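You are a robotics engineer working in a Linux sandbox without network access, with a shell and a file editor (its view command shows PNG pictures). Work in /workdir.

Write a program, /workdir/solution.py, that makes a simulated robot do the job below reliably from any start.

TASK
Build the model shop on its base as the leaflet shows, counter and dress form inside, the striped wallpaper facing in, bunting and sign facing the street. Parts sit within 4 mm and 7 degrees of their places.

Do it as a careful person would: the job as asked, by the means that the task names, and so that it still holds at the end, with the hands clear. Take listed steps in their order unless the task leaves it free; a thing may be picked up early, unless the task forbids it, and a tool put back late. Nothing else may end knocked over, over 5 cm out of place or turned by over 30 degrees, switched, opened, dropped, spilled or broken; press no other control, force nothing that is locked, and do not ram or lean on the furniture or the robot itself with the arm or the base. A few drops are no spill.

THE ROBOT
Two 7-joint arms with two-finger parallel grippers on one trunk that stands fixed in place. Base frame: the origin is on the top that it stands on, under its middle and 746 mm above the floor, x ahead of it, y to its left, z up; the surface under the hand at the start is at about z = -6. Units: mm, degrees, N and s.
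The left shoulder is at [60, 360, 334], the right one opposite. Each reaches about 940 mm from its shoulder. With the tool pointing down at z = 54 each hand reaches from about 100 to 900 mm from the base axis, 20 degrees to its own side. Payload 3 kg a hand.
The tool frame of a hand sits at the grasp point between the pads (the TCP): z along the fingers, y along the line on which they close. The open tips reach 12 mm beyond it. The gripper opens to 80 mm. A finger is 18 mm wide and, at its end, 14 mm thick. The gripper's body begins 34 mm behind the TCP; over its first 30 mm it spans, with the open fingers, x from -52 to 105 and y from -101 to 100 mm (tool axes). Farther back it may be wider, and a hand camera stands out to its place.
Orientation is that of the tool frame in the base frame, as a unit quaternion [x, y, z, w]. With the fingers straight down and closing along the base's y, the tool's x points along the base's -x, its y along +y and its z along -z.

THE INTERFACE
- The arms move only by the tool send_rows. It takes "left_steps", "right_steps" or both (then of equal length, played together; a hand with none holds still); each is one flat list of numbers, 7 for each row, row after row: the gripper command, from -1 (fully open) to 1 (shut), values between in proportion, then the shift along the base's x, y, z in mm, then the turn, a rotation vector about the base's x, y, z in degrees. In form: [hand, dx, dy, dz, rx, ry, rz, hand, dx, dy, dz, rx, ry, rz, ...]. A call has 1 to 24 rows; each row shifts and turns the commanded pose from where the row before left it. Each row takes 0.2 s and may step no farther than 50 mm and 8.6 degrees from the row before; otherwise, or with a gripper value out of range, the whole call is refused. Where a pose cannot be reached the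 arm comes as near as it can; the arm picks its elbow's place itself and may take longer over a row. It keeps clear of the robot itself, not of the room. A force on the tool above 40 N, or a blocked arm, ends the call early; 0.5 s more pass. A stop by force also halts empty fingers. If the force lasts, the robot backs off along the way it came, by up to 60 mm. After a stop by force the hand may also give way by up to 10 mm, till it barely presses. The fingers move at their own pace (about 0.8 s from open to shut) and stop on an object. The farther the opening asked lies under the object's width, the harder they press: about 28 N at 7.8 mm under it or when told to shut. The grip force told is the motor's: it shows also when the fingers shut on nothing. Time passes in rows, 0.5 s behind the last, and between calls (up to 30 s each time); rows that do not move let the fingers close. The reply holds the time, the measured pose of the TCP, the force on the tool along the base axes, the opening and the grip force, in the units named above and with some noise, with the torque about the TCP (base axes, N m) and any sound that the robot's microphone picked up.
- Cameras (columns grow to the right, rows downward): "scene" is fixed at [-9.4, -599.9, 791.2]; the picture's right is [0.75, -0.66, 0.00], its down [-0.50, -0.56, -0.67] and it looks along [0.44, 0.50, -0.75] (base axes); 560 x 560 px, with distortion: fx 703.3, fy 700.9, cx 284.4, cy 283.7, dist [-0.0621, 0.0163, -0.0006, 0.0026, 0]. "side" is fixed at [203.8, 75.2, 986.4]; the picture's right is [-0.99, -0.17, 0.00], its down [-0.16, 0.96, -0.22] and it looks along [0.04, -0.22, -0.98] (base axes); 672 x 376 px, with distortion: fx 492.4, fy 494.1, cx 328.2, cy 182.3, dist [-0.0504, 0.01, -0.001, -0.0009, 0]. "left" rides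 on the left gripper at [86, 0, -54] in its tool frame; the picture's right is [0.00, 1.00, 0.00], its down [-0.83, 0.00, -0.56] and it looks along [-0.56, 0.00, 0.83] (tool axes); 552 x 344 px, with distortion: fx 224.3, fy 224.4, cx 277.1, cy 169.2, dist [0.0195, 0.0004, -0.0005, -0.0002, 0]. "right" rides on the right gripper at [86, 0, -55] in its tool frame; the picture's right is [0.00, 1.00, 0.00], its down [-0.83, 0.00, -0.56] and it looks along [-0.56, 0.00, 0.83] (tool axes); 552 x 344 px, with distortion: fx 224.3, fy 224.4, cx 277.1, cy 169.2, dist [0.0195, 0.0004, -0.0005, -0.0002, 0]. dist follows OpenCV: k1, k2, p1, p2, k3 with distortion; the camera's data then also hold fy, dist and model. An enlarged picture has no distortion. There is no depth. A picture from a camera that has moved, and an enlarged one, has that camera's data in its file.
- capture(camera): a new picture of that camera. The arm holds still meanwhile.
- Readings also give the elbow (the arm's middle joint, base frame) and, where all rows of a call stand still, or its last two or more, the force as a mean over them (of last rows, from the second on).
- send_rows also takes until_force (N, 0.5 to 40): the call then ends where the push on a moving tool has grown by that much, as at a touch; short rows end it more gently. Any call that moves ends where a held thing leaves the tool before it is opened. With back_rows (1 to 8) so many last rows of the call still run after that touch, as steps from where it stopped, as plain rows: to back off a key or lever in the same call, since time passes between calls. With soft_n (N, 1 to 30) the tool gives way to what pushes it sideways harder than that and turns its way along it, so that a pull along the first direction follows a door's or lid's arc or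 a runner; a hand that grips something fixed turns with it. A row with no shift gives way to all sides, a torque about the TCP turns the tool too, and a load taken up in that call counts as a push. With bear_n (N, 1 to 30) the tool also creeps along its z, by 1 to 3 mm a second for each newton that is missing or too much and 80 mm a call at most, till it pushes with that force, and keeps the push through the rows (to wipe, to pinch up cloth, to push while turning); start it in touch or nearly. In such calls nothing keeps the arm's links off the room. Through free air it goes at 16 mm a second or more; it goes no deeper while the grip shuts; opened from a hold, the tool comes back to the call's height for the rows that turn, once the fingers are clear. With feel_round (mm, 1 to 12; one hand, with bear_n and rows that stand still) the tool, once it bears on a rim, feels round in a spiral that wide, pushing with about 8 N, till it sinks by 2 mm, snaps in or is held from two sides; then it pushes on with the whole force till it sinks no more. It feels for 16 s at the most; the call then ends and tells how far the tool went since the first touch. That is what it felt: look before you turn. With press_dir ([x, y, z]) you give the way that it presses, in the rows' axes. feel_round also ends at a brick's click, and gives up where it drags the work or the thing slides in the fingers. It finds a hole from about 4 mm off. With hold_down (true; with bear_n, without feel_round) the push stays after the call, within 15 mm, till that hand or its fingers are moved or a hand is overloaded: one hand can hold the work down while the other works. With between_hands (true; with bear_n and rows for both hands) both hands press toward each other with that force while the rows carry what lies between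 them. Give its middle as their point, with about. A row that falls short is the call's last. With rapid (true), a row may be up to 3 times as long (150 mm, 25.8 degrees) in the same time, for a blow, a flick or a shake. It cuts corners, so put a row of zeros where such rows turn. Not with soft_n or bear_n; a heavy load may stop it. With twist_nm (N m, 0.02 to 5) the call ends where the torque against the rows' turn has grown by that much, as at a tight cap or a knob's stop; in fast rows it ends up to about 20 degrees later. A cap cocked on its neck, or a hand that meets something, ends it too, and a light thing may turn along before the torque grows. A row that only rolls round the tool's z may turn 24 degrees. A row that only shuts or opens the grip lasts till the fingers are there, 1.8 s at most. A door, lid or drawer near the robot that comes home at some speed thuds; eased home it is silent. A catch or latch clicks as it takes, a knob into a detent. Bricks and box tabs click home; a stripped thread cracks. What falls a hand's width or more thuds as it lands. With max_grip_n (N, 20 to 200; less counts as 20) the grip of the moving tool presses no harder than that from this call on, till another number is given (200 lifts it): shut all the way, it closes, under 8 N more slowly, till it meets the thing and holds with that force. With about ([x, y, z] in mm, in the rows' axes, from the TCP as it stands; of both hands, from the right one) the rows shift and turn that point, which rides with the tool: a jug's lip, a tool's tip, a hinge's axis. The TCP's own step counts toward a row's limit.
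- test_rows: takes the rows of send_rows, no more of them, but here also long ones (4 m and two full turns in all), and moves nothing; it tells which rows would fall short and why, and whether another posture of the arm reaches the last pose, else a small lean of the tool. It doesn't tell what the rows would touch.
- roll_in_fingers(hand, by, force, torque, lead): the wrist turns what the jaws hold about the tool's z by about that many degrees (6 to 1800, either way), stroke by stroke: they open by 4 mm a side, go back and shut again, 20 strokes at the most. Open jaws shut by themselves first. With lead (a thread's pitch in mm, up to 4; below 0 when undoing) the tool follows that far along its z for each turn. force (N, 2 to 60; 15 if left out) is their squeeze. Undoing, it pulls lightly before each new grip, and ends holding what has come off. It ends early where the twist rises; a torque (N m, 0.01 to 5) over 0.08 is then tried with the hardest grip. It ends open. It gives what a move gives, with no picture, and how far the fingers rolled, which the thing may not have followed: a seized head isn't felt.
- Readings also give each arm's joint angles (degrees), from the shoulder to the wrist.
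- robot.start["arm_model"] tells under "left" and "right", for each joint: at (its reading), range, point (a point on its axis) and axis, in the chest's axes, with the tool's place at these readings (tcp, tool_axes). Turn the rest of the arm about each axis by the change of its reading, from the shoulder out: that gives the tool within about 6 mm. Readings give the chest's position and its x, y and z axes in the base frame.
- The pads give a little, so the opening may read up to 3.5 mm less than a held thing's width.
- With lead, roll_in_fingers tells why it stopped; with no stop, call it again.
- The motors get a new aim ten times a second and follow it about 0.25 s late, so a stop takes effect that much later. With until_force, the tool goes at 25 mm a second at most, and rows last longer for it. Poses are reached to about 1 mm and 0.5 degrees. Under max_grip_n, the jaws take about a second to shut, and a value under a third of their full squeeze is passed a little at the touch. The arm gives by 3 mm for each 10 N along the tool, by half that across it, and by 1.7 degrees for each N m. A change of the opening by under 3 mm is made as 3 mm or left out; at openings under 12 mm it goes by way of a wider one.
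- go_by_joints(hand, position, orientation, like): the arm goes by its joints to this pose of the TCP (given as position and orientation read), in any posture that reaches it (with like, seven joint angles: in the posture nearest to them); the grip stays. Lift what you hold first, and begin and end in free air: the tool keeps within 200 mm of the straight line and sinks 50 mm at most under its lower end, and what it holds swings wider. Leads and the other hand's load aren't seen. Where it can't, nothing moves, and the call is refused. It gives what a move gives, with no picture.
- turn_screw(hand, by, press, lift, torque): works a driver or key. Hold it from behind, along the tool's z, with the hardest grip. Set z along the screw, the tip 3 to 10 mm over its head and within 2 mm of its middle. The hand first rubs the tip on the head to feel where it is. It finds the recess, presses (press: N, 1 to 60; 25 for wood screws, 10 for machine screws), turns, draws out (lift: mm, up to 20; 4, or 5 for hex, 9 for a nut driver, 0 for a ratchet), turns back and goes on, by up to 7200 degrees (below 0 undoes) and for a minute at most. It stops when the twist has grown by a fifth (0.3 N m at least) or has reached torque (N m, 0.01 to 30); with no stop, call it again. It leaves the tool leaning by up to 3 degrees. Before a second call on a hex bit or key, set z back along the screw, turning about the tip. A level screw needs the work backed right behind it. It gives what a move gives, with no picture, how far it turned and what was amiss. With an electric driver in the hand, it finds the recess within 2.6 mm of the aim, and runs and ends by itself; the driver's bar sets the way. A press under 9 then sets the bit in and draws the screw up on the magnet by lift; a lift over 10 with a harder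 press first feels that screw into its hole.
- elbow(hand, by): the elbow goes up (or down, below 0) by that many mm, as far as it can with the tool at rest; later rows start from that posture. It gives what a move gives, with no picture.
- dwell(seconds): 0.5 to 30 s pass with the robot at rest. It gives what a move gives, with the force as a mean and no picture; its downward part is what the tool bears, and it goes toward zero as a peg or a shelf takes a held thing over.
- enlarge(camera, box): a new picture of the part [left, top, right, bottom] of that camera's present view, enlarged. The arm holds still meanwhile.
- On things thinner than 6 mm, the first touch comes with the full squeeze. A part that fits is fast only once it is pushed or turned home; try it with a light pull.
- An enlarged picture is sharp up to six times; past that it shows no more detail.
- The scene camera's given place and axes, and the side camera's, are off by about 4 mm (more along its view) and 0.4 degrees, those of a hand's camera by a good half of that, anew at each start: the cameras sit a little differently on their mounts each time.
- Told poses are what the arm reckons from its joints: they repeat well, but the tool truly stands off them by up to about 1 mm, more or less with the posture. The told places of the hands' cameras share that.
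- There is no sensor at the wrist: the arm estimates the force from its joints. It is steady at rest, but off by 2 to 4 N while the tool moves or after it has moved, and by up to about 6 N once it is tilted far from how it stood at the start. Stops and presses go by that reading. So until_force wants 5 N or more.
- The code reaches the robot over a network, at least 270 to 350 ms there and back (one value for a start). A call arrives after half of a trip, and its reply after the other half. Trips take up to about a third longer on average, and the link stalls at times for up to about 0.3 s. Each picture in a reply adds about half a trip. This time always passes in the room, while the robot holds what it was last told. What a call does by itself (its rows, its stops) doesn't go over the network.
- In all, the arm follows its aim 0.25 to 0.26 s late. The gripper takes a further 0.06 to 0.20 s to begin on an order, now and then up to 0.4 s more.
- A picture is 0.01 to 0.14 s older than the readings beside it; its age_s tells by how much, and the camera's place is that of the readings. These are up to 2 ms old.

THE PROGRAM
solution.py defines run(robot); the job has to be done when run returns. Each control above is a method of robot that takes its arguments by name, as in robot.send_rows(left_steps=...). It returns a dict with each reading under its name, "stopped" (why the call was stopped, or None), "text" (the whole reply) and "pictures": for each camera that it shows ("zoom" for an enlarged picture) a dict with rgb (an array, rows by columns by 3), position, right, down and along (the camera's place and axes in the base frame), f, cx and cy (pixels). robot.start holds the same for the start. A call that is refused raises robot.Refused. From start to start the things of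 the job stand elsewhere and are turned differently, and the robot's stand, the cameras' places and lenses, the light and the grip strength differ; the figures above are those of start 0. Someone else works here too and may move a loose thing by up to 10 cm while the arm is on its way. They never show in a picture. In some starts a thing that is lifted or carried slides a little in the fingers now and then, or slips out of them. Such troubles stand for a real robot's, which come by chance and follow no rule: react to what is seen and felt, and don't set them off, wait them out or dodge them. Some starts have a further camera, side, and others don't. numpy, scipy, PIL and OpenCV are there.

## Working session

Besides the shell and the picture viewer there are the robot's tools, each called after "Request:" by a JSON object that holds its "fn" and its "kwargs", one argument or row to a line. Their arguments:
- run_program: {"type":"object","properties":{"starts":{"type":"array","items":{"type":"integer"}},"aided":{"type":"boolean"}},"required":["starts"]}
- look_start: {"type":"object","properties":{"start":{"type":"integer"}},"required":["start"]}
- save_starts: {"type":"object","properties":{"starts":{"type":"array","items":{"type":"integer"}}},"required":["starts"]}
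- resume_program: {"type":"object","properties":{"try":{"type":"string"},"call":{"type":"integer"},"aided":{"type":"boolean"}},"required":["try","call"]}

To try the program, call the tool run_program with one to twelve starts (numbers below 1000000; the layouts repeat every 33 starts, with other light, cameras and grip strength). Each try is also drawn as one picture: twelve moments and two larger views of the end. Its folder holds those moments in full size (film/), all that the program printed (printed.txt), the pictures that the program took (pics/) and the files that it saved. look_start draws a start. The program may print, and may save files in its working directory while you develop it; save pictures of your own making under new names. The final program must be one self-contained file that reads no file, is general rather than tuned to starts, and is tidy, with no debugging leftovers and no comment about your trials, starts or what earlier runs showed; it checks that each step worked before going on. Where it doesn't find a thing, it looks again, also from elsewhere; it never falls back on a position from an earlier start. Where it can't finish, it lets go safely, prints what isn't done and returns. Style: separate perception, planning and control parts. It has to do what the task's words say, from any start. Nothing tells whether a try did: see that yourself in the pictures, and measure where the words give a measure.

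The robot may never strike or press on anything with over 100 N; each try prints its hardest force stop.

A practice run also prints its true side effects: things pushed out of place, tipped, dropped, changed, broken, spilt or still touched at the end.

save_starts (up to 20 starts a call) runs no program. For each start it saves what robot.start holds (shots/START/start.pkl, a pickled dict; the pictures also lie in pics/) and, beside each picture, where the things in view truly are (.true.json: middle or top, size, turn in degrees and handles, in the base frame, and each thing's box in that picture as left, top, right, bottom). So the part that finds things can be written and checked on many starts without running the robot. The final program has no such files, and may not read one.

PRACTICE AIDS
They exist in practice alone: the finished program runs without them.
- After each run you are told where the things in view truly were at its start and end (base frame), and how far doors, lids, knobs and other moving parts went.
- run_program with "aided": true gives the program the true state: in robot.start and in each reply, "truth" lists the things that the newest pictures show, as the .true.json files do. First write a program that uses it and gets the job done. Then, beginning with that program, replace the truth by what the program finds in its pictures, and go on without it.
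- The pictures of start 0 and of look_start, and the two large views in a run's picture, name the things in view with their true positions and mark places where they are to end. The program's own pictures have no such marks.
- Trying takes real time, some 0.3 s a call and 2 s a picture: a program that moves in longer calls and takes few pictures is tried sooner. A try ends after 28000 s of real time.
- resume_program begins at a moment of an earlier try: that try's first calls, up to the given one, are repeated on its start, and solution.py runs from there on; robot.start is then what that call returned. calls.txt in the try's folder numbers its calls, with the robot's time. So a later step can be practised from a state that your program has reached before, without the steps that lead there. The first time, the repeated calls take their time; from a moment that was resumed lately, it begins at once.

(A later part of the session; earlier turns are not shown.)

```bash
cd /workdir && cat dev/src/30_* dev/src/32_* dev/src/36_*
```

```text
# =============================================================================
# Perception: pictures
# =============================================================================

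class Picture:
    """A picture of a hand's camera.

    mount: the camera's error on the hand, which calibration fills in.
    tool: the pose of that hand; robot: blocks for the parts of the robot that may stand in the view.
    """

    def __init__(self, data, mount):
        self.mount, self.tool, self.robot = mount, None, None
        self.rgb = np.asarray(data["rgb"], np.uint8)
        self.focal, self.centre = data["f"], np.array([data["cx"], data["cy"]])
        self.size = np.array(self.rgb.shape[1::-1])
        self.told = np.eye(4)
        self.told[:3, :3] = Rotation.from_matrix(np.c_[data["right"], data["down"], data["along"]]).as_matrix()
        self.told[:3, 3] = data["position"]

    @property
    def camera(self):
        return self.told @ pose(*self.mount)

    @cached_property
    def light(self):
        """Linear in the light that fell, so that blurred edges lie where they should."""
        return (self.rgb.astype(np.float32) / 255) ** 2.2

    def smooth_light(self):
        return cv2.GaussianBlur(self.light, (0, 0), 1.0)

    def pixels(self, seen):
        """Pixels of points that are given in the camera's frame."""
        return self.centre + self.focal * seen[..., :2] / np.maximum(seen[..., 2:], 1.0)

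    def project(self, points):
        return self.pixels(apply(inverse(self.camera), points))

    def inside(self, pixels, border=0.0):
        return ((pixels > border) & (pixels < self.size - 1 - border)).all(-1)

    def on_level(self, pixels, z):
        """Where the rays through these pixels meet the level z."""
        camera = self.camera
        flat = (np.asarray(pixels, float) - self.centre) / self.focal
        rays = np.concatenate([flat, np.ones_like(flat[..., :1])], -1) @ camera[:3, :3].T
        return camera[:3, 3] + rays * (z - camera[2, 3]) / np.minimum(rays[..., 2:], -1e-3)

    def sample(self, image, pixels):
        rows = pixels.reshape(-1, pixels.shape[-2], 2).astype(np.float32)
        values = cv2.remap(image, rows[..., 0], rows[..., 1], cv2.INTER_LINEAR, borderMode=cv2.BORDER_REPLICATE)
        return values.reshape(pixels.shape[:-1] + image.shape[2:])


# =============================================================================
# Perception: fitting the kit's shapes to the edges in pictures
# =============================================================================

HOLE_PLAY = 0.2
PAD_MIDDLE = 4.0


@dataclass
class Edges:
    """Points on a shape's edges. faces are the two normals there; dark points into a hole."""
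    points: np.ndarray
    along: np.ndarray
    faces: np.ndarray
    dark: np.ndarray

    def __getitem__(self, chosen):
        return Edges(self.points[chosen], self.along[chosen], self.faces[chosen], self.dark[chosen])

    def __len__(self):
        return len(self.points)


def side_faces(shape):
    low, high = shape.rings[:-1], shape.rings[1:]
    return unit(np.cross(np.roll(low, -1, 1) - low, high - low))


@cache
def edges_of(shape):
    rings, sides = shape.rings, side_faces(shape)
    cap = np.tile(UP, (1, rings.shape[1], 1))
    faces = np.concatenate([-cap, sides, cap])
    none = np.zeros(3)
    lines = [(*line, none) for group in ((rings, np.roll(rings, -1, 1), faces[:-1], faces[1:]),
                                         (rings[:-1], rings[1:], sides, np.roll(sides, 1, 1)))
             for line in zip(*(part.reshape(-1, 3) for part in group))]
    for x, y, length, width in shape.holes:
        corners = (x, y, shape.top) + np.array([(1, 1, 0), (-1, 1, 0), (-1, -1, 0), (1, -1, 0)]) * (
            length / 2 + HOLE_PLAY, width / 2 + HOLE_PLAY, 0)
        lines += [(a, b, UP, UP, np.cross(UP, unit(b - a))) for a, b in zip(corners, np.roll(corners, -1, 0))]
    samples = []
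    for a, b, first, second, dark in lines:
        length = norm(b - a)
        count = int(np.ceil(length / 2 if length < 4 else np.sqrt(length) * 1.5))
        samples += [(a + (b - a) * (k + 1) / (count + 1), unit(b - a), (first, second), dark) for k in range(count)]
    return Edges(*map(np.array, zip(*samples)))


def hides_itself(shape, eye, points):
    """Which points on the shape it hides from the eye, both in its own frame."""
    hidden = np.zeros(len(points), bool)
    starts = points + 0.4 * unit(eye - points)
    for low, high, sides in zip(shape.rings[:-1], shape.rings[1:], side_faces(shape)):
        if high[0, 2] > low[0, 2]:
            normals = np.vstack([sides, -UP, UP])
            outside = starts @ normals.T - np.r_[dot(sides, low), -low[0, 2], high[0, 2]] + 0.1
            closing = (starts - eye) @ normals.T
            with np.errstate(divide="ignore", invalid="ignore"):
                crossing = outside / closing
            enter = np.where(closing > 0, crossing, 0).max(1)
            hidden |= np.maximum(enter, 0) < np.where(closing < 0, crossing, 1).min(1)
    return hidden


def edges_facing(shape, eye):
    """The outline, the creases and the holes of a shape as an eye in its frame sees them."""
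    edges = edges_of(shape)
    facing = dot(edges.faces, unit(eye - edges.points)[:, None])
    sharp = (dot(edges.faces[:, 0], edges.faces[:, 1]) < 0.6) | edges.dark.any(1)
    edges = edges[(facing.max(1) > 0) & ((facing.min(1) <= 0) | sharp & (facing.min(1) > 0.1))]
    return edges[~hides_itself(shape, eye, edges.points)]


def visible_edges(thing, picture, blockers=None):
    """The edges of a thing that a picture shows."""
    eye = picture.camera[:3, 3]
    edges = edges_facing(thing.shape, apply(inverse(thing.pose), eye) / thing.scale)
    points = apply(thing.pose, edges.points * thing.scale)
    seen = picture.inside(picture.project(points), 4) & ((points - eye) @ picture.camera[:3, 2] > 20)
    seen[seen] = ~picture.robot.hide(eye, points[seen])
    if blockers is not None:
        seen[seen] = ~blockers.hide(eye, points[seen], 0.8)
    return edges[seen]


def finger_outline(opening):
    """The fingers as they stand in their own camera's view."""
    inner = opening / 2
    return Boxes.spanning(*[(-half, half, side * (inner + near), side * (inner + far), z0, z1) for side in (-1, 1)
                            for half, near, far, z0, z1 in ((10, 0.3, 15.5, -7.5, 13), (11.5, 8, 22, -19, -7),
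                                                            (12, 13, 28, -40, -19))])


def normals_in_picture(thing, picture, edges):
    """Pixels of the edges, unit normals there (into the hole, at a hole's rim), and pixels for each mm."""
    def pixels(points):
        return picture.project(apply(thing.pose, points * thing.scale))

    at = pixels(edges.points)
    normals = unit(pixels(edges.points + edges.along) - at)[:, ::-1] * (1, -1)
    normals *= np.where(dot(pixels(edges.points + edges.dark) - at, normals) < 0, -1, 1)[:, None]
    depth = (apply(thing.pose, edges.points * thing.scale) - picture.camera[:3, 3]) @ picture.camera[:3, 2]
    return at, normals, picture.focal / depth


def edge_profiles(picture, pixels, normals, dark, reach):
    """Offsets across the edges, in pixels, and how strong an edge there is at each."""
    offsets = np.arange(-np.ceil(reach) - 2, np.ceil(reach) + 2.1, 0.5)
    lines = pixels[:, None] + offsets[:, None] * normals[:, None]
    sideways = (normals[:, ::-1] * (1, -1))[:, None]
    light = np.mean([picture.sample(picture.light, lines + k * sideways) for k in (-3, -1.5, 0, 1.5, 3)], 0)
    slope = ndimage.gaussian_filter1d(light, 2.0, axis=1, order=1) / (light.mean(1, keepdims=True) + 0.02) * 5
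    strength = np.where(dark[:, None], np.maximum(-slope.mean(-1), 0), norm(slope) / np.sqrt(3))
    return offsets, strength


def match_edges(thing, picture, edges, reach):
    """Look up to reach mm across each edge for it: pixels found, normals, weights, and pixels for each mm."""
    pixels, normals, density = normals_in_picture(thing, picture, edges)
    span = np.maximum(reach * density, 2.5)
    offsets, strength = edge_profiles(picture, pixels, normals, edges.dark.any(1), span.max())
    before, here, after = strength[:, :-2], strength[:, 1:-1], strength[:, 2:]
    away = offsets[1:-1] / span[:, None]
    merit = np.sqrt(here) * np.exp(-away ** 2) * ((here >= before) & (here > after) & (np.abs(away) <= 1))
    pick = np.arange(len(edges)), merit.argmax(1)
    before, here, after = before[pick], here[pick], after[pick]
    offset = offsets[1:-1][pick[1]] + 0.25 * (before - after) / np.minimum(before - 2 * here + after, -1e-6)
    weights = np.clip((here - 0.04) / 0.16, 0, 1) * (merit[pick] > 0)
    return pixels + np.clip(offset, -span, span)[:, None] * normals, normals, weights, density


@dataclass
class Fit:
    """met tells, for each view and each point on its edges, whether the picture has an edge there."""
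    values: np.ndarray
    met: list

    @property
    def share(self):
        return sum(map(sum, self.met)) / (sum(map(len, self.met)) + 15)

    @property
    def support(self):
        """How many more points are met than missed."""
        return sum((2 * met - 1).sum() for met in self.met)

    @property
    def worst_share(self):
        return min((met.mean() for met in self.met if len(met) > 20), default=1.0)


def fit_edges(views, place, sigmas, reaches):
    """Find the values that lay things' edges on those of the pictures.

    views: (thing, picture, blockers); place(values) sets poses, scales or mounts; sigmas: how well the
    values, which begin at 0, are known before.
    """
    values, sigmas = np.zeros(len(sigmas)), np.asarray(sigmas, float)
    for reach in reaches:
        place(values)
        matches = []
        for thing, picture, blockers in views:
            edges = visible_edges(thing, picture, blockers)
            if len(edges):
                matches.append((thing, picture, edges.points, *match_edges(thing, picture, edges, reach)))
        if not matches:
            return Fit(values, [])
        found = np.concatenate([match[5] for match in matches])
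        noise = np.concatenate([np.hypot(0.12 * reach + 0.05, 0.4 / match[6]) for match in matches])

        def misses(trial):
            place(trial)
            return np.concatenate([
                dot(picture.project(apply(thing.pose, points * thing.scale)) - pixels, normals) / density
                for thing, picture, points, pixels, normals, _, density in matches]) / noise

        miss = misses(values)
        slopes = np.array([misses(values + step) - miss for step in np.diag(sigmas) * 1e-3]).T * 1e3
        change = np.zeros(len(values))
        for _ in range(6):
            weighted = slopes.T * found / (1 + ((miss + slopes @ change) / 2) ** 2) ** 2 / 3
            information = weighted @ slopes + np.eye(len(values))
            change = -np.linalg.solve(information, weighted @ miss + values / sigmas)
        values = values + change * sigmas
    met = found * (np.abs(misses(values)) < 2.5)
    return Fit(values, np.split(met, np.cumsum([len(match[5]) for match in matches])[:-1]))


def fit_pose(thing, pictures, sigmas, blockers, reaches, frame, shake=0.0):
    """Refine a thing's pose.

    sigmas: x, y, z, rx, ry, rz in the frame; shake: how far off the places of the pictures but the first may be.
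    """
    start = inverse(frame) @ thing.pose
    spin = start[:3, 2] * thing.shape.round
    shaken = [(picture, picture.told) for picture in pictures[1:] if shake]

    def place(values):
        thing.pose = frame @ pose(*values[:3], *(values[3:6] - spin * (spin @ values[3:6]))) @ start
        for (picture, told), error in zip(shaken, values[6:].reshape(-1, 3)):
            picture.told = shifted(told, error)

    sigmas = np.r_[np.maximum(sigmas, 1e-4), np.full(3 * len(shaken), shake)]
    fit = fit_edges([(thing, picture, blockers) for picture in pictures], place, sigmas, reaches)
    for picture, told in shaken:
        picture.told = told
    return fit


def fit_standing(thing, pictures, blockers, reaches):
    """Refine the pose of a thing that rests on a level; height and tilt take up the arm's own errors."""
    return fit_pose(thing, pictures, (3, 3, 0.8, 0.1, 0.1, 3), blockers, reaches, pose(*thing.pose[:3, 3]))


def fit_held(part, tool, pictures, sigmas, blockers, reaches, sags=(0,), swings=(0,)):
    """Refine the pose of a held part, which may have sagged and swung between the pads, and rolled if it is round."""
    pads = tool @ pose(z=PAD_MIDDLE, ry=np.degrees(np.arctan2(tool[2, 0], tool[2, 2])))
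    deepest = min(tool_gap(blockers, part.box(), part.pose), 0) - 2
    slips = [pose(z=-sag, ry=swing) for sag, swing in itertools.product(sags, swings)]
    slips += [pose(rx=roll) for roll in (-6, 6, -13, 13) if part.shape.round]
    guesses, found = [pads @ slip @ inverse(pads) @ part.pose for slip in slips] + [tool @ part.hold.first], []
    for part.pose in guesses:
        loose = (0, 0, 1.5 * bool(found), 2.0 * part.shape.round, 0, 0)
        fit = fit_pose(part, pictures, np.maximum(sigmas, loose), blockers, reaches, pads, shake=0.5)
        if not found or tool_gap(blockers, part.box(), part.pose) > deepest:
            found.append((fit.support - 12 * bool(found), fit, part.pose))
    _, fit, part.pose = max(found, key=first)
    if fit is not found[0][1]: note("SAG", found[0][0], fit.support)  #DBG
    return fit


def fit_mount(base, pictures, base_sigmas, rise):
    """(fit, base, camera's error on its hand) by pictures all round the base, which is first taken that much higher."""
    twin, start, mount = copy.copy(base), shifted(base.pose, rise * UP), np.zeros(6)
    views = [(twin, copy.copy(picture), None) for picture in pictures]

    def place(values):
        twin.pose, twin.scale, mount[:] = start @ pose(*values[:6]), base.scale * (1 + values[6]), values[7:13]
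        for (_, view, _), picture, error in zip(views, pictures, values[13:].reshape(-1, 6)):
            view.told, view.mount = picture.told @ pose(*error), mount

    sigmas = base_sigmas + [2] * 3 + [0.25] * 3 + ([0.3] * 3 + [0.06] * 3) * len(pictures)
    return fit_edges(views, place, sigmas, (7, 4, 2.5, 1.5, 0.8, 0.5)), twin, mount


# =============================================================================
# Perception: the table
# =============================================================================


def covered_cells(evidence, level):
    """Which of the CELLS show something else than the bare wooden top, in all pictures that show them.

    Edges alone may be the wood's grain, and count only where they join a patch of another colour.
    """
    central = norm(CELLS[..., :2] - WORK_MIDDLE) < 220
    seen = wooden = bare = False
    for view in evidence:
        picture = view.picture
        pixels = picture.project(CELLS + level * UP)
        edges = picture.sample(view.field(2.0), pixels)
        shown = picture.inside(pixels) & (edges[..., 2] > 0.99)
        shade = np.log(picture.sample(picture.smooth_light(), pixels) + 0.01)
        tint = shade - shade.mean(-1, keepdims=True)
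        wood = np.median(tint[shown & central], 0)
        depth = tint @ wood / (wood @ wood)
        alike = shown & (depth > 0.55) & (depth < 1.7) & (unit(tint) @ unit(wood) > 0.94)
        seen, wooden, bare = seen | shown, wooden | alike, bare | alike & (norm(edges[..., :2]) < 0.2)
    covered = ndimage.grey_closing(ndimage.grey_opening(np.uint8(seen & ~bare), 2), 3)
    covered = ndimage.binary_propagation(ndimage.grey_opening(np.uint8(seen & ~wooden), 2), mask=covered)
    covered = covered[tuple(ndimage.distance_transform_edt(~seen, return_distances=False, return_indices=True))]
    pieces = ndimage.label(1 - ndimage.grey_closing(np.uint8(covered), 3))[0]
    return pieces != np.bincount(pieces[pieces > 0]).argmax()


def stray_blocks(covered, level):
    """Blocks for the things that stand by themselves on the bare top."""
    islands = [CELLS[island] for island in ndimage.find_objects(ndimage.label(covered)[0])]
    return Boxes.spanning(*[(*cells[[0, -1], 0, 0], *cells[0, [0, -1], 1], level, level + STRAY_HEIGHT)
                            for cells in islands if 2 < min(cells.shape[:2]) and max(cells.shape[:2]) < 20])


def leaflet_bands(covered):
    """(x of the foot, from y, to y) of what stands along the far side of the table."""
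    xs, ys = CELLS[:, 0, 0], CELLS[0, :, 1]
    feet = np.where(covered, 0, xs[:, None]).max(0).clip(NEAREST_LEAFLET, 640)
    feet = (ndimage.median_filter(feet, 11).reshape(-1, 6).min(1) + 10) // 10 * 10
    runs = [(x, [y for _, y in run]) for x, run in itertools.groupby(zip(feet.repeat(6), ys), first)]
    return [(x, run[0], run[-1] + CELL) for x, run in runs]



def map_table(world, pictures):
    """Note what stands on the table beside the kit."""
    known = world.others() + ROBOT_FEET
    known = Boxes(known.poses, known.halves + 3)
    covered = covered_cells([Evidence(picture, world.table, known) for picture in pictures], world.table)
    world.backdrop, world.strays = backdrop(leaflet_bands(covered)), stray_blocks(covered, world.table)
    world.room = ndimage.distance_transform_edt(~covered) * CELL
```

```bash
cd /workdir && cat dev/src/34_* dev/src/45_*
```

```text
# =============================================================================
# Perception: finding things
# =============================================================================

FAINT_EDGE = 0.01
OUTLINE_POINTS = 48
BATCH = 30000
ON_LEVEL, ANY_WAY = np.array([1, 1, 0, 0, 0, 1]), np.ones(6)
ARM_ERROR = (0.5, 0.5, 0.5, 0, 0, 0)
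PRINT_CONTRAST = 0.04
# How far, in radians about x, y and z, a part may lean from a stance: on a corner, or on one of its edges.
LEAN_SPREADS = [(0.15, 0.15, 0), (0.6, 0.6, 0), (0.6, 0, 0), (0, 0.6, 0)]
SPHERE = np.array([(np.sqrt(1 - z * z) * np.cos(2.4 * k), np.sqrt(1 - z * z) * np.sin(2.4 * k), z)
                   for k, z in enumerate(np.linspace(-1, 1, 300))], np.float32)


def stitched(tiles):
    """One picture from enlarged parts of the same view."""
    focal = tiles[0].focal
    low = np.min([-tile.centre * focal / tile.focal for tile in tiles], 0)
    high = np.max([(tile.size - tile.centre) * focal / tile.focal for tile in tiles], 0)
    whole = copy.copy(tiles[0])
    whole.centre, whole.size = -low, (high - low).astype(int)
    rays = np.float32((np.stack(np.meshgrid(*map(np.arange, whole.size)), -1) - whole.centre) / focal)
    total = weight = 1e-6
    for tile in tiles:
        pixels = rays * np.float32(tile.focal) + np.float32(tile.centre)
        share = np.clip(np.minimum(pixels + 1, np.float32(tile.size) - pixels), 0, 30).prod(-1)[..., None]
        total, weight = total + share * tile.sample(tile.rgb, pixels), weight + share
    whole.rgb = np.round(total / weight).astype(np.uint8)
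    return whole


def best_first(sightings):
    return sorted(sightings, key=first, reverse=True)


def ranking(scores, places):
    """Indices from the best score down, with a handicap for each better one at nearly the same place."""
    cells = np.floor(places / 25) @ (1e6, 1e3, 1)
    order = np.lexsort((-scores, cells))
    rivals = np.arange(len(order)) - np.searchsorted(cells[order], cells[order])
    return order[np.argsort(0.03 * np.log1p(rivals) - scores[order])]


@cache
def outline(shape, direction):
    """Short pieces of the edges that are seen from one of the SPHERE's directions: their starts, then their ends."""
    edges = edges_facing(shape, 500 * SPHERE[direction])
    spread = np.cumsum(norm(np.cross(edges.along, SPHERE[direction])))
    edges = edges[np.searchsorted(spread, (np.arange(OUTLINE_POINTS) + 0.5) * spread[-1] / OUTLINE_POINTS)]
    return np.float32(np.r_[edges.points, edges.points + edges.along])


class Evidence:
    """The edges in a picture of a level, apart from those that known blocks hide or explain.

    Each pixel holds the cosine and sine of twice its edge's direction, by the edge's clearness, so that
    clutter without a common direction sums to nothing.
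    """

    def __init__(self, picture, level, known):
        self.picture, self.camera, self.blurred = picture, picture.camera, {}
        self.density = picture.focal / norm(picture.on_level(picture.size / 2, level) - self.camera[:3, 3])
        slopes = (np.gradient(np.log(colour + 0.02)) for colour in cv2.split(picture.smooth_light()))
        edges = sum((down - 1j * right) ** 2 for down, right in slopes) / 3
        slope = np.sqrt(np.abs(edges)) + 1e-6
        ridge = np.maximum(slope - cv2.GaussianBlur(slope, (0, 0), 3.0), 0) ** 2
        edges *= ridge / (cv2.dilate(ridge, np.ones((3, 3))) + FAINT_EDGE ** 2) / slope ** 2
        coarse = np.dstack(np.meshgrid(*(np.linspace(2, end - 3, int(end / self.density / 2.5)) for end in picture.size)))
        hiders = picture.robot + known
        hidden = [hiders.hide(self.camera[:3, 3], row, 1) for row in picture.on_level(coarse, level)]
        self.open = cv2.resize(1 - np.float32(hidden), tuple(picture.size))
        self.edges = np.dstack([edges.real, edges.imag]).astype(np.float32) * self.open[..., None]

    def field(self, blur):
        """The edges, spread by that many mm, and as a third channel how much the lack of one counts."""
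        if blur not in self.blurred:
            self.blurred, spread = {}, max(blur * self.density, 1.0)
            edges = cv2.GaussianBlur(self.edges, (0, 0), spread) * np.float32(np.hypot(1.2, spread))
            edges *= (self.open / np.maximum(norm(edges), 1))[..., None]
            self.blurred[blur] = np.dstack([edges, np.maximum(self.open, 0.25)])
        return self.blurred[blur]

    def votes(self, thing, poses, blur):
        """For each pose, how much of the thing's outline lies on edges, and how much of it is in view."""
        seen = np.float32(inverse(self.camera) @ poses)
        turns, origins = seen[:, :3, :3], seen[:, None, :3, 3]
        eyes = -(origins @ turns)[:, 0] - thing.box().poses[0, :3, 3]
        directions, index = np.unique((np.float32(eyes) @ SPHERE.T).argmax(1), return_inverse=True)
        pieces = np.array([outline(thing.shape, k) for k in directions])
        points = np.float32(pieces * thing.scale)[index] @ turns.transpose(0, 2, 1) + origins
        starts, ends = np.split((points[..., 0] + 1j * points[..., 1]) / np.maximum(points[..., 2], 1), 2, axis=1)
        pixels = np.complex64(starts * self.picture.focal + complex(*self.picture.centre))
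        along = (ends - starts) ** 2
        found = cv2.remap(self.field(blur), pixels.real, pixels.imag, cv2.INTER_NEAREST)
        agree = (found[..., 0] * along.real + found[..., 1] * along.imag) / (np.abs(along) + 1e-12)
        return agree.mean(1), found[..., 2].mean(1)

    def colours(self, points):
        """The sum of the colours at each row of points, as far as they are in view."""
        pixels = self.picture.project(points)
        shown = self.picture.inside(pixels) * self.picture.sample(self.open, pixels)
        return (self.picture.sample(self.picture.rgb, pixels) * shown[..., None]).sum(1)


@cache
def stances(shape):
    """The turns at which a shape can rest on a level; upright first."""
    points = shape.rings.reshape(-1, 3) - (shape.top + shape.bottom) / 2 * UP
    found = [np.eye(4)]
    for axis in np.eye(3)[:1 if shape.round else 2]:
        tilts = [pose(0, 0, 0, *axis * angle) for angle in range(190 if shape.round else 360)]
        heights = np.array([-apply(tilt, points)[:, 2].min() for tilt in tilts])
        found += [tilts[k] for k in range(8, len(tilts) - 8) if heights[k] <= heights[k - 8:k + 9].min()]
    return np.array(found)


def settled(shape, T):
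    """The pose, taken to a stance if it is near one; a round shape is spun so that its x is level."""
    down = T[:3, :3] @ max(stances(shape)[:, 2, :3], key=lambda up: up @ T[2, :3])
    middle, tilt = pose(*apply(T, (shape.top + shape.bottom) / 2 * UP)), angle_between(down, UP)
    if np.radians(tilt) * max(shape.top, *shape.half) < 3:
        T = middle @ pose(0, 0, 0, *unit(np.cross(down, UP)) * tilt) @ inverse(middle) @ T
    return T @ pose(rz=np.degrees(np.arctan2(-T[2, 0], T[2, 1])) * shape.round)


def print_contrast(part, picture, blockers):
    """The side of a panel that a picture shows, and how strongly pink and pale take turns along it; None if unseen."""
    eye = picture.camera[:3, 3]
    facing = unit(eye - part.middle) @ part.pose[:3, 1]
    along = np.arange(6 - part.shape.half[0], part.shape.half[0] - 6, 0.5)
    heights = part.shape.top - np.arange(4) - (4 if part.shape.top > WALL_HEIGHT else 10)
    points = apply(part.pose, part.scale * np.array([[(x, 2 * np.sign(facing), z) for x in along] for z in heights]))
    pixels = picture.project(points)
    shown = (picture.inside(pixels) & ~(picture.robot + blockers).hide(eye, points, 1)).all(0)
    if abs(facing) < 0.35 or shown.mean() < 0.4:
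        return None
    light = picture.sample(picture.smooth_light(), pixels).mean(0)[shown] + 0.01
    redness = np.log(light[:, 0] / light[:, 1])
    return np.sign(facing), np.median(np.abs(redness - ndimage.gaussian_filter1d(redness, 12)))


class Finder:
    """Finds things in a set of pictures."""

    def __init__(self, world, pictures):
        self.world, self.pictures, self.random = world, pictures, np.random.default_rng(0)

    def strewn(self, thing, turns, area, count, tips=0):
        """Batches of poses of a thing at rest in an area (two opposite corners), at one of the turns and any heading.

        In every other batch it leans on what it barely overlaps, and does not lie on it. It gets so many random
        tips, of which it keeps those that bring it lower.
        """
        random, middle = self.random, thing.box().poses[0]
        rim = thing.shape.rings.reshape(-1, 3) * thing.scale - middle[:3, 3]
        relief, probes = self.world.relief(thing), random.dirichlet(np.full(len(rim), 2 / len(rim)), 30) @ rim

        def heights(turns, places, overlap):
            points = probes @ turns.swapaxes(1, 2)
            clear = np.maximum(points[..., 2] + (depths := -(turns[:, 2] @ rim.T).min(1))[:, None]
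                               - 2 * thing.box().halves.min(), 0)
            rests = np.sort(at_cells(relief, points[..., :2] + places[:, None]) - clear)
            return depths + np.maximum(rests[:, -overlap], self.world.table)

        for overlap in np.resize((1, 5), count // BATCH):
            poses, places = turns[random.integers(len(turns), size=BATCH)], random.uniform(*area, (BATCH, 2))
            turned = Rotation.from_rotvec(random.uniform(0, 2 * np.pi, (BATCH, 1)) * UP).as_matrix() @ poses[:, :3, :3]
            high = heights(turned, places, overlap)
            for _ in range(tips):
                tipped = Rotation.from_rotvec(random.normal(0, (0.15, 0.15, 0), (BATCH, 3))).as_matrix() @ turned
                lower = (trial := heights(tipped, places, overlap)) < high
                turned[lower], high[lower] = tipped[lower], trial[lower]
            poses[:, :3] = np.dstack([turned, np.c_[places, high]])
            yield poses @ inverse(middle)

    def likeness(self, thing, poses, evidence, blur):
        """How well the pictures bear out each pose of a thing, with the largest of its riders."""
        riders = sorted(self.world.riders(thing), key=lambda part: -part.shape.half[0])[:3]
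        votes = np.zeros((2, len(poses)))
        for member in [thing, *riders]:
            own = poses if member is thing else poses @ self.world.offset(member, thing)
            for view in evidence:
                near = np.flatnonzero(view.picture.inside(view.picture.project(own[:, :3, 3]), -300))
                for start in range(0, len(near), 4000):
                    chunk = near[start:start + 4000]
                    votes[:, chunk] += view.votes(member, own[chunk], blur)
        return votes[0] / (votes[1] + 0.3 * (1 + len(riders)))

    def possible(self, thing, poses, evidence):
        """Which poses keep out of the other things, and show the thing's hue."""
        others, box = self.world.others(thing), thing.box()
        panels = blocks(part for part in self.world.parts if part.shape.flat and part not in (thing, *self.world.riders(thing)))
        fits = (tool_gap(others, box, poses) > -10) & (panels.distances((poses @ box.poses)[:, :3, 3]) > 0.5).all(1)
        if thing.shape.hue is not None:
            heights = np.linspace(0.15, 0.85, 6)[:, None] * thing.shape.top * thing.scale
            colours = sum(view.colours(poses[:, None, :3, 3] + heights * poses[:, None, :3, 2]) for view in evidence)
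            hue, saturation, _ = cv2.cvtColor(np.float32([colours]), cv2.COLOR_RGB2HSV)[0].T
            fits &= (np.abs(wrap(hue - thing.shape.hue)) < 40) & (saturation > 0.25)
        return fits

    def climb(self, thing, batches, evidence, blur, freedom):
        """The likeliest poses near the given ones that differ from each other, with their likeness; the best first."""
        middle, size = thing.box().poses[0], norm(thing.box().halves[0])
        poses, scores = np.empty((0, 4, 4)), []
        for batch in batches:
            poses, scores = np.r_[poses, batch], np.r_[scores, self.likeness(thing, batch, evidence, blur)]
            order = ranking(scores, (poses @ middle)[:, :3, 3])[:10000]
            poses, scores = poses[order], scores[order]
        if not len(poses) or not len(poses := poses[self.possible(thing, poses, evidence)]):
            return []
        for count, blur in zip(np.geomspace(1500, 100, 15).astype(int), np.geomspace(blur, 1, 3).repeat(5)):
            trials = np.repeat([poses[:count] @ middle], 10, 0)
            nudges = self.random.normal(0, 0.7 * blur, (9, trials.shape[1], 6)) * freedom
            turns = Rotation.from_rotvec(nudges[..., 3:].reshape(-1, 3) / size).as_matrix()
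            trials[1:, :, :3, :3] = turns.reshape(9, -1, 3, 3) @ trials[1:, :, :3, :3]
            trials[1:, :, :3, 3] += nudges[..., :3]
            trials = trials @ inverse(middle)
            scores = self.likeness(thing, trials.reshape(-1, 4, 4), evidence, blur).reshape(10, -1)
            order = ranking(scores.max(0), (trials[0] @ middle)[:, :3, 3])
            poses, scores = trials[scores.argmax(0)[order], order], scores.max(0)[order]
        marks = np.c_[poses[:, :3, 3], size * poses[:, :3, 2], size * poses[:, :3, 0] * bool(thing.shape.holes)]
        distinct = []
        for k in np.flatnonzero(self.possible(thing, poses, evidence)):
            if all(norm(marks[k] - marks[other]) > 10 for other in distinct):
                distinct.append(k)
        return list(zip(scores[distinct], poses[distinct]))

    def fitted(self, thing, T, freedom):
        """(share of its edges that are met, less where most are hidden; pose) of a thing fitted from the pose T."""
        world = self.world.imagined()
        twin = world.things[thing.name]
        world.move(twin, T)
        blockers, middle = world.blockers(twin), pose(*twin.middle)
        fit = fit_pose(twin, self.pictures, freedom * (3, 3, 3, 6, 6, 6), blockers, (3, 2, 1.2, 1.2), middle)
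        fit.met = [met for picture in self.pictures
                   for met in fit_pose(copy.copy(twin), [picture], ARM_ERROR, blockers, (1.5, 0.7), middle).met]
        in_view = sum(map(len, fit.met)) / (sum(len(visible_edges(twin, picture)) for picture in self.pictures) + 1)
        return fit.share * (1 if thing.shape.holes else min(in_view / 0.6, 1)), twin.pose

    def sightings(self, thing, batches, freedom=ANY_WAY, guesses=()):
        """(merit, pose) of where a thing may be, near the poses in the batches or at the guesses; the best first."""
        world, blur = self.world, np.clip(norm(thing.box().halves[0]) / 14, 2, 6)
        known = blocks(part for part in world.parts
                       if part is not thing and not part.shape.holes and part not in world.riders(thing))
        if world.mapped:
            known += world.backdrop
        evidence = [Evidence(picture, world.table, known) for picture in self.pictures]
        found = []
        for likeness, T in self.climb(thing, batches if evidence else [], evidence, blur, freedom)[:8] + [(0, T) for T in guesses]:
            share, T = self.fitted(thing, T, freedom)
            found.append((share + max(likeness, *self.likeness(thing, T[None], evidence, 1.0)) / 2, T))
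        return best_first(found)

    def upright(self, thing, area):
        return self.sightings(thing, self.strewn(thing, stances(thing.shape)[:1], area, 150000), ON_LEVEL)

    def anyhow(self, thing, area, count=270000, guesses=()):
        """Sightings of a thing that may stand, lie, lean or stick in one of its holes."""
        HOOK({60000: "close", 270000: "wide", 810000: "all"}[count], self, self.pictures, thing, area)  #DBG
        if not isinstance(thing, Part):
            return self.upright(thing, area)
        level = stances(thing.shape)
        thickness = np.ptp(level[:, 2, :3] @ thing.shape.rings.reshape(-1, 3).T, axis=1)
        lying = level[thickness < thickness.min() + 1]
        leaning = level[self.random.integers(len(level), size=20000)]
        tilts = self.random.normal(0, self.random.choice(LEAN_SPREADS, len(leaning)))
        leaning[:, :3, :3] = Rotation.from_rotvec(tilts).as_matrix() @ leaning[:, :3, :3]
        found = best_first(self.sightings(thing, self.strewn(thing, level, area, count), ON_LEVEL)
                           + self.sightings(thing, self.strewn(thing, lying, area, count, tips=8))
                           + self.sightings(thing, self.strewn(thing, leaning, area, 2 * count)))
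        guesses = [*guesses, *(goal.pose(goal.turns[0]) for goal in self.world.sockets(thing))]
        end_for_end = pose(z=(thing.shape.top + TAB * thing.shape.flat) * thing.scale, rx=180)
        seeds = [*guesses, *(T @ turn for _, T in found[:5] for turn in (np.eye(4), end_for_end))]
        return best_first(found + self.sightings(thing, [np.repeat([T], 20, 0) for T in seeds], guesses=guesses))
# =============================================================================
# Planning: free space
# =============================================================================

OTHER = {"left": "right", "right": "left"}
CAMERA_TILT = 34.2
CAMERA_IN_TOOL = np.array([86.0, 0.0, -54.5])
HAND_BODY = (Boxes.spanning((-21, 21, -95, 95, -45, -34), (-21, 21, -102, 102, -112, -45), (-45, 45, -45, 45, -150, -100),
                            (-52, -20, -17, 17, -84, -46), (20, 80, -8, 8, -100, -68))
             + Boxes.spanning((-13, 13, -17, 17, -26, 0)).moved(pose(*CAMERA_IN_TOOL, ry=-CAMERA_TILT) @ pose(x=-1, z=1)))
MOVING_BALLS = (BALL_LINK >= 2) & (BALL_LINK <= 6)
EASY_POSTURE = np.array([0.0, 0.0, 0.0, 120.0, 0.0, 60.0, -45.0])
JOINT_WEIGHT = np.array([1.5, 2.0, 1.2, 1.2, 0.7, 0.7, 0.3])
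# Postures in which an arm waits, turned away from the work, while the other one moves.
RESTS = {"left": np.array([[0, -38, 0, 142, 0, 76, -45]], float),
         "right": np.array([[-41, -28, -19, 138, -9, 69, -9], [-79, -25, 0, 137, 0, 68, -35],
                            [0, -45, -50, 136, -33, 79, 12]], float)}


def hand_boxes(opening, spare=0.0):
    """The hand in its tool frame; the fingers also cover the spare opening."""
    inner, outer = opening / 2, min(opening + spare, 80) / 2
    fingers = [(-half, half, side * inner, side * (outer + thick), z0, z1) for side in (-1, 1)
               for half, thick, z0, z1 in ((9.2, 14.5, -7, 10), (7, 14.5, 9, 12.3), (10.5, 21, -19, -7),
                                           (10.5, 27, -35, -19))]
    return Boxes.spanning(*fingers) + HAND_BODY


def tool_frame(heading, lean=0.0):
    """The fingers point down and then lean toward the heading, which is where the camera looks."""
    return pose(rz=heading) @ pose(ry=180 - lean)


def strain(joints):
    """How awkward postures are: far from the easy one, or near the end of a joint's travel."""
    room = np.minimum(joints - JOINT_LOW - (0, 0, 0, 25, 0, 0, 0), JOINT_HIGH - (0, 0, 0, -8, 0, 25, 0) - joints)
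    return ((np.maximum(25 - room, 0) / 10) ** 2).sum(-1) + (((joints - EASY_POSTURE) / 100) ** 2) @ JOINT_WEIGHT / 2


def travel(a, b):
    return norm((np.asarray(a) - b) * JOINT_WEIGHT)


def ball_gap(centres, radii, others, other_radii):
    squares = dot(centres, centres)[..., None] + dot(others, others)[..., None, :] - 2 * centres @ others.swapaxes(-1, -2)
    return (np.sqrt(np.maximum(squares, 0)) - radii[:, None] - other_radii).min((-1, -2))


def tool_gap(obstacles, tool, T):
    """Distance from the blocks of a tool to the obstacles, for any array of its poses."""
    poses = T[..., None, :, :] @ tool.poses
    halves = np.broadcast_to(tool.halves, poses.shape[:-2] + (3,))
    return obstacles.gaps(poses.reshape(-1, 4, 4), halves.reshape(-1, 3)).reshape(poses.shape[:-2]).min(-1)


def seen_from(T, points):
    return (points - T[..., None, :3, 3]) @ T[..., :3, :3]


def keep_off_gap(tool, T):
    return (tool.distances(seen_from(T, KEEP_OFF[:, :3])).min(-1) - KEEP_OFF[:, 3]).min(-1)


class Space:
    """The free space of one arm while the other stands still. bare and load are blocks in the tool frame."""

    def __init__(self, hand, obstacles, other_joints, bare, load=None):
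        self.hand, self.obstacles, self.bare, self.load = hand, obstacles, bare, load
        self.other = arm_balls(OTHER[hand], other_joints)

    def arm_gap(self, joints):
        """Room that postures leave beyond the margins to the robot itself and to the things."""
        balls = arm_balls(self.hand, joints)
        outer, inner = BALL_LINK >= 5, (BALL_LINK == 1) | (BALL_LINK == 2)
        free, links = balls[..., BALL_LINK >= 2, :], balls[..., MOVING_BALLS, :]
        radii = BALL_RADIUS[BALL_LINK >= 2]
        return np.min([
            ball_gap(balls[..., outer, :], BALL_RADIUS[outer], balls[..., inner, :], BALL_RADIUS[inner]) - 22,
            ball_gap(free, radii, self.other[BALL_LINK > 0], BALL_RADIUS[BALL_LINK > 0]) - 24,
            ball_gap(free, radii, POST_BALLS[:, :3], POST_BALLS[:, 3]) - 12,
            3 * keep_off_gap(self.bare, tool_pose(self.hand, joints)),
            (self.obstacles.distances(links).min(-1) - BALL_RADIUS[MOVING_BALLS]).min(-1) - 25], 0)

    def gap(self, joints, margin=25.0):
        T = tool_pose(self.hand, joints)
        gaps = [self.arm_gap(joints), tool_gap(self.obstacles, self.bare, T) - margin]
        if self.load:
            robot = np.concatenate([self.other, POST_BALLS[:, :3]])
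            radii = np.concatenate([BALL_RADIUS, POST_BALLS[:, 3]])
            gaps += [(self.load.distances(seen_from(T, robot))[..., 0] - radii).min(-1) - margin,
                     tool_gap(self.obstacles + COLUMNS, self.load, T) - margin]
        return np.min(gaps, 0)

    def best_posture(self, poses, near=None):
        """(cost, posture at the first pose) to run through the poses in straight lines, or None."""
        chain = first = postures(self.hand, poses[0])
        costs = np.zeros(len(first))
        for T in poses:
            if not len(first):
                return None
            options = postures(self.hand, T)
            if not len(options):
                return None
            steps = travel(chain[:, None], options)
            chain = options[steps.argmin(1)]
            costs = np.maximum(costs, strain(chain))
            keep = (steps.min(1) < 75) & (costs < 9)
            first, chain, costs = first[keep], chain[keep], costs[keep]
            gaps = self.arm_gap(chain)
            costs = np.maximum(costs, strain(chain) + (np.maximum(25 - gaps, 0) / 15) ** 2)
            first, chain, costs = first[gaps > 0], chain[gaps > 0], costs[gaps > 0]
        if not len(first):
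            return None
        if near is not None:
            costs = costs + travel(first, near) / 500
        return costs.min(), first[costs.argmin()]

    def route(self, start, goal, seed=0):
        """Postures that lead from start to goal in straight joint moves, or None."""
        least = min(0.0, self.gap(np.array([start, goal])).min() - 1)

        def passes(a, b):
            return self.gap(np.linspace(a, b, int(travel(a, b) / 4) + 2)).min() >= least

        if passes(start, goal):
            return [goal]
        random = np.random.default_rng(seed)
        reached = [[], []]
        for spread in (15, 25, 40, 40, 60, 60):
            vias = start + random.uniform(size=(150, 1)) * (goal - start) + random.normal(0, spread, (150, 7))
            vias = np.clip(vias, JOINT_LOW + 25, JOINT_HIGH - 15)
            x, _, z = tool_pose(self.hand, vias)[:, :3, 3].T
            vias = vias[(self.gap(vias) > 10) & (x > -50) & (z > 180)]
            for via in vias[np.argsort(travel(vias, start) + travel(vias, goal))][:25]:
                ends = [passes(start, via), passes(via, goal)]
                if all(ends):
                    return [via, goal]
                if any(ends):
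                    reached[ends.index(True)].append(via)
        for a, b in sorted(itertools.product(*reached), key=lambda pair: travel(*pair))[:100]:
            if passes(a, b):
                return [a, b, goal]
        return None
```

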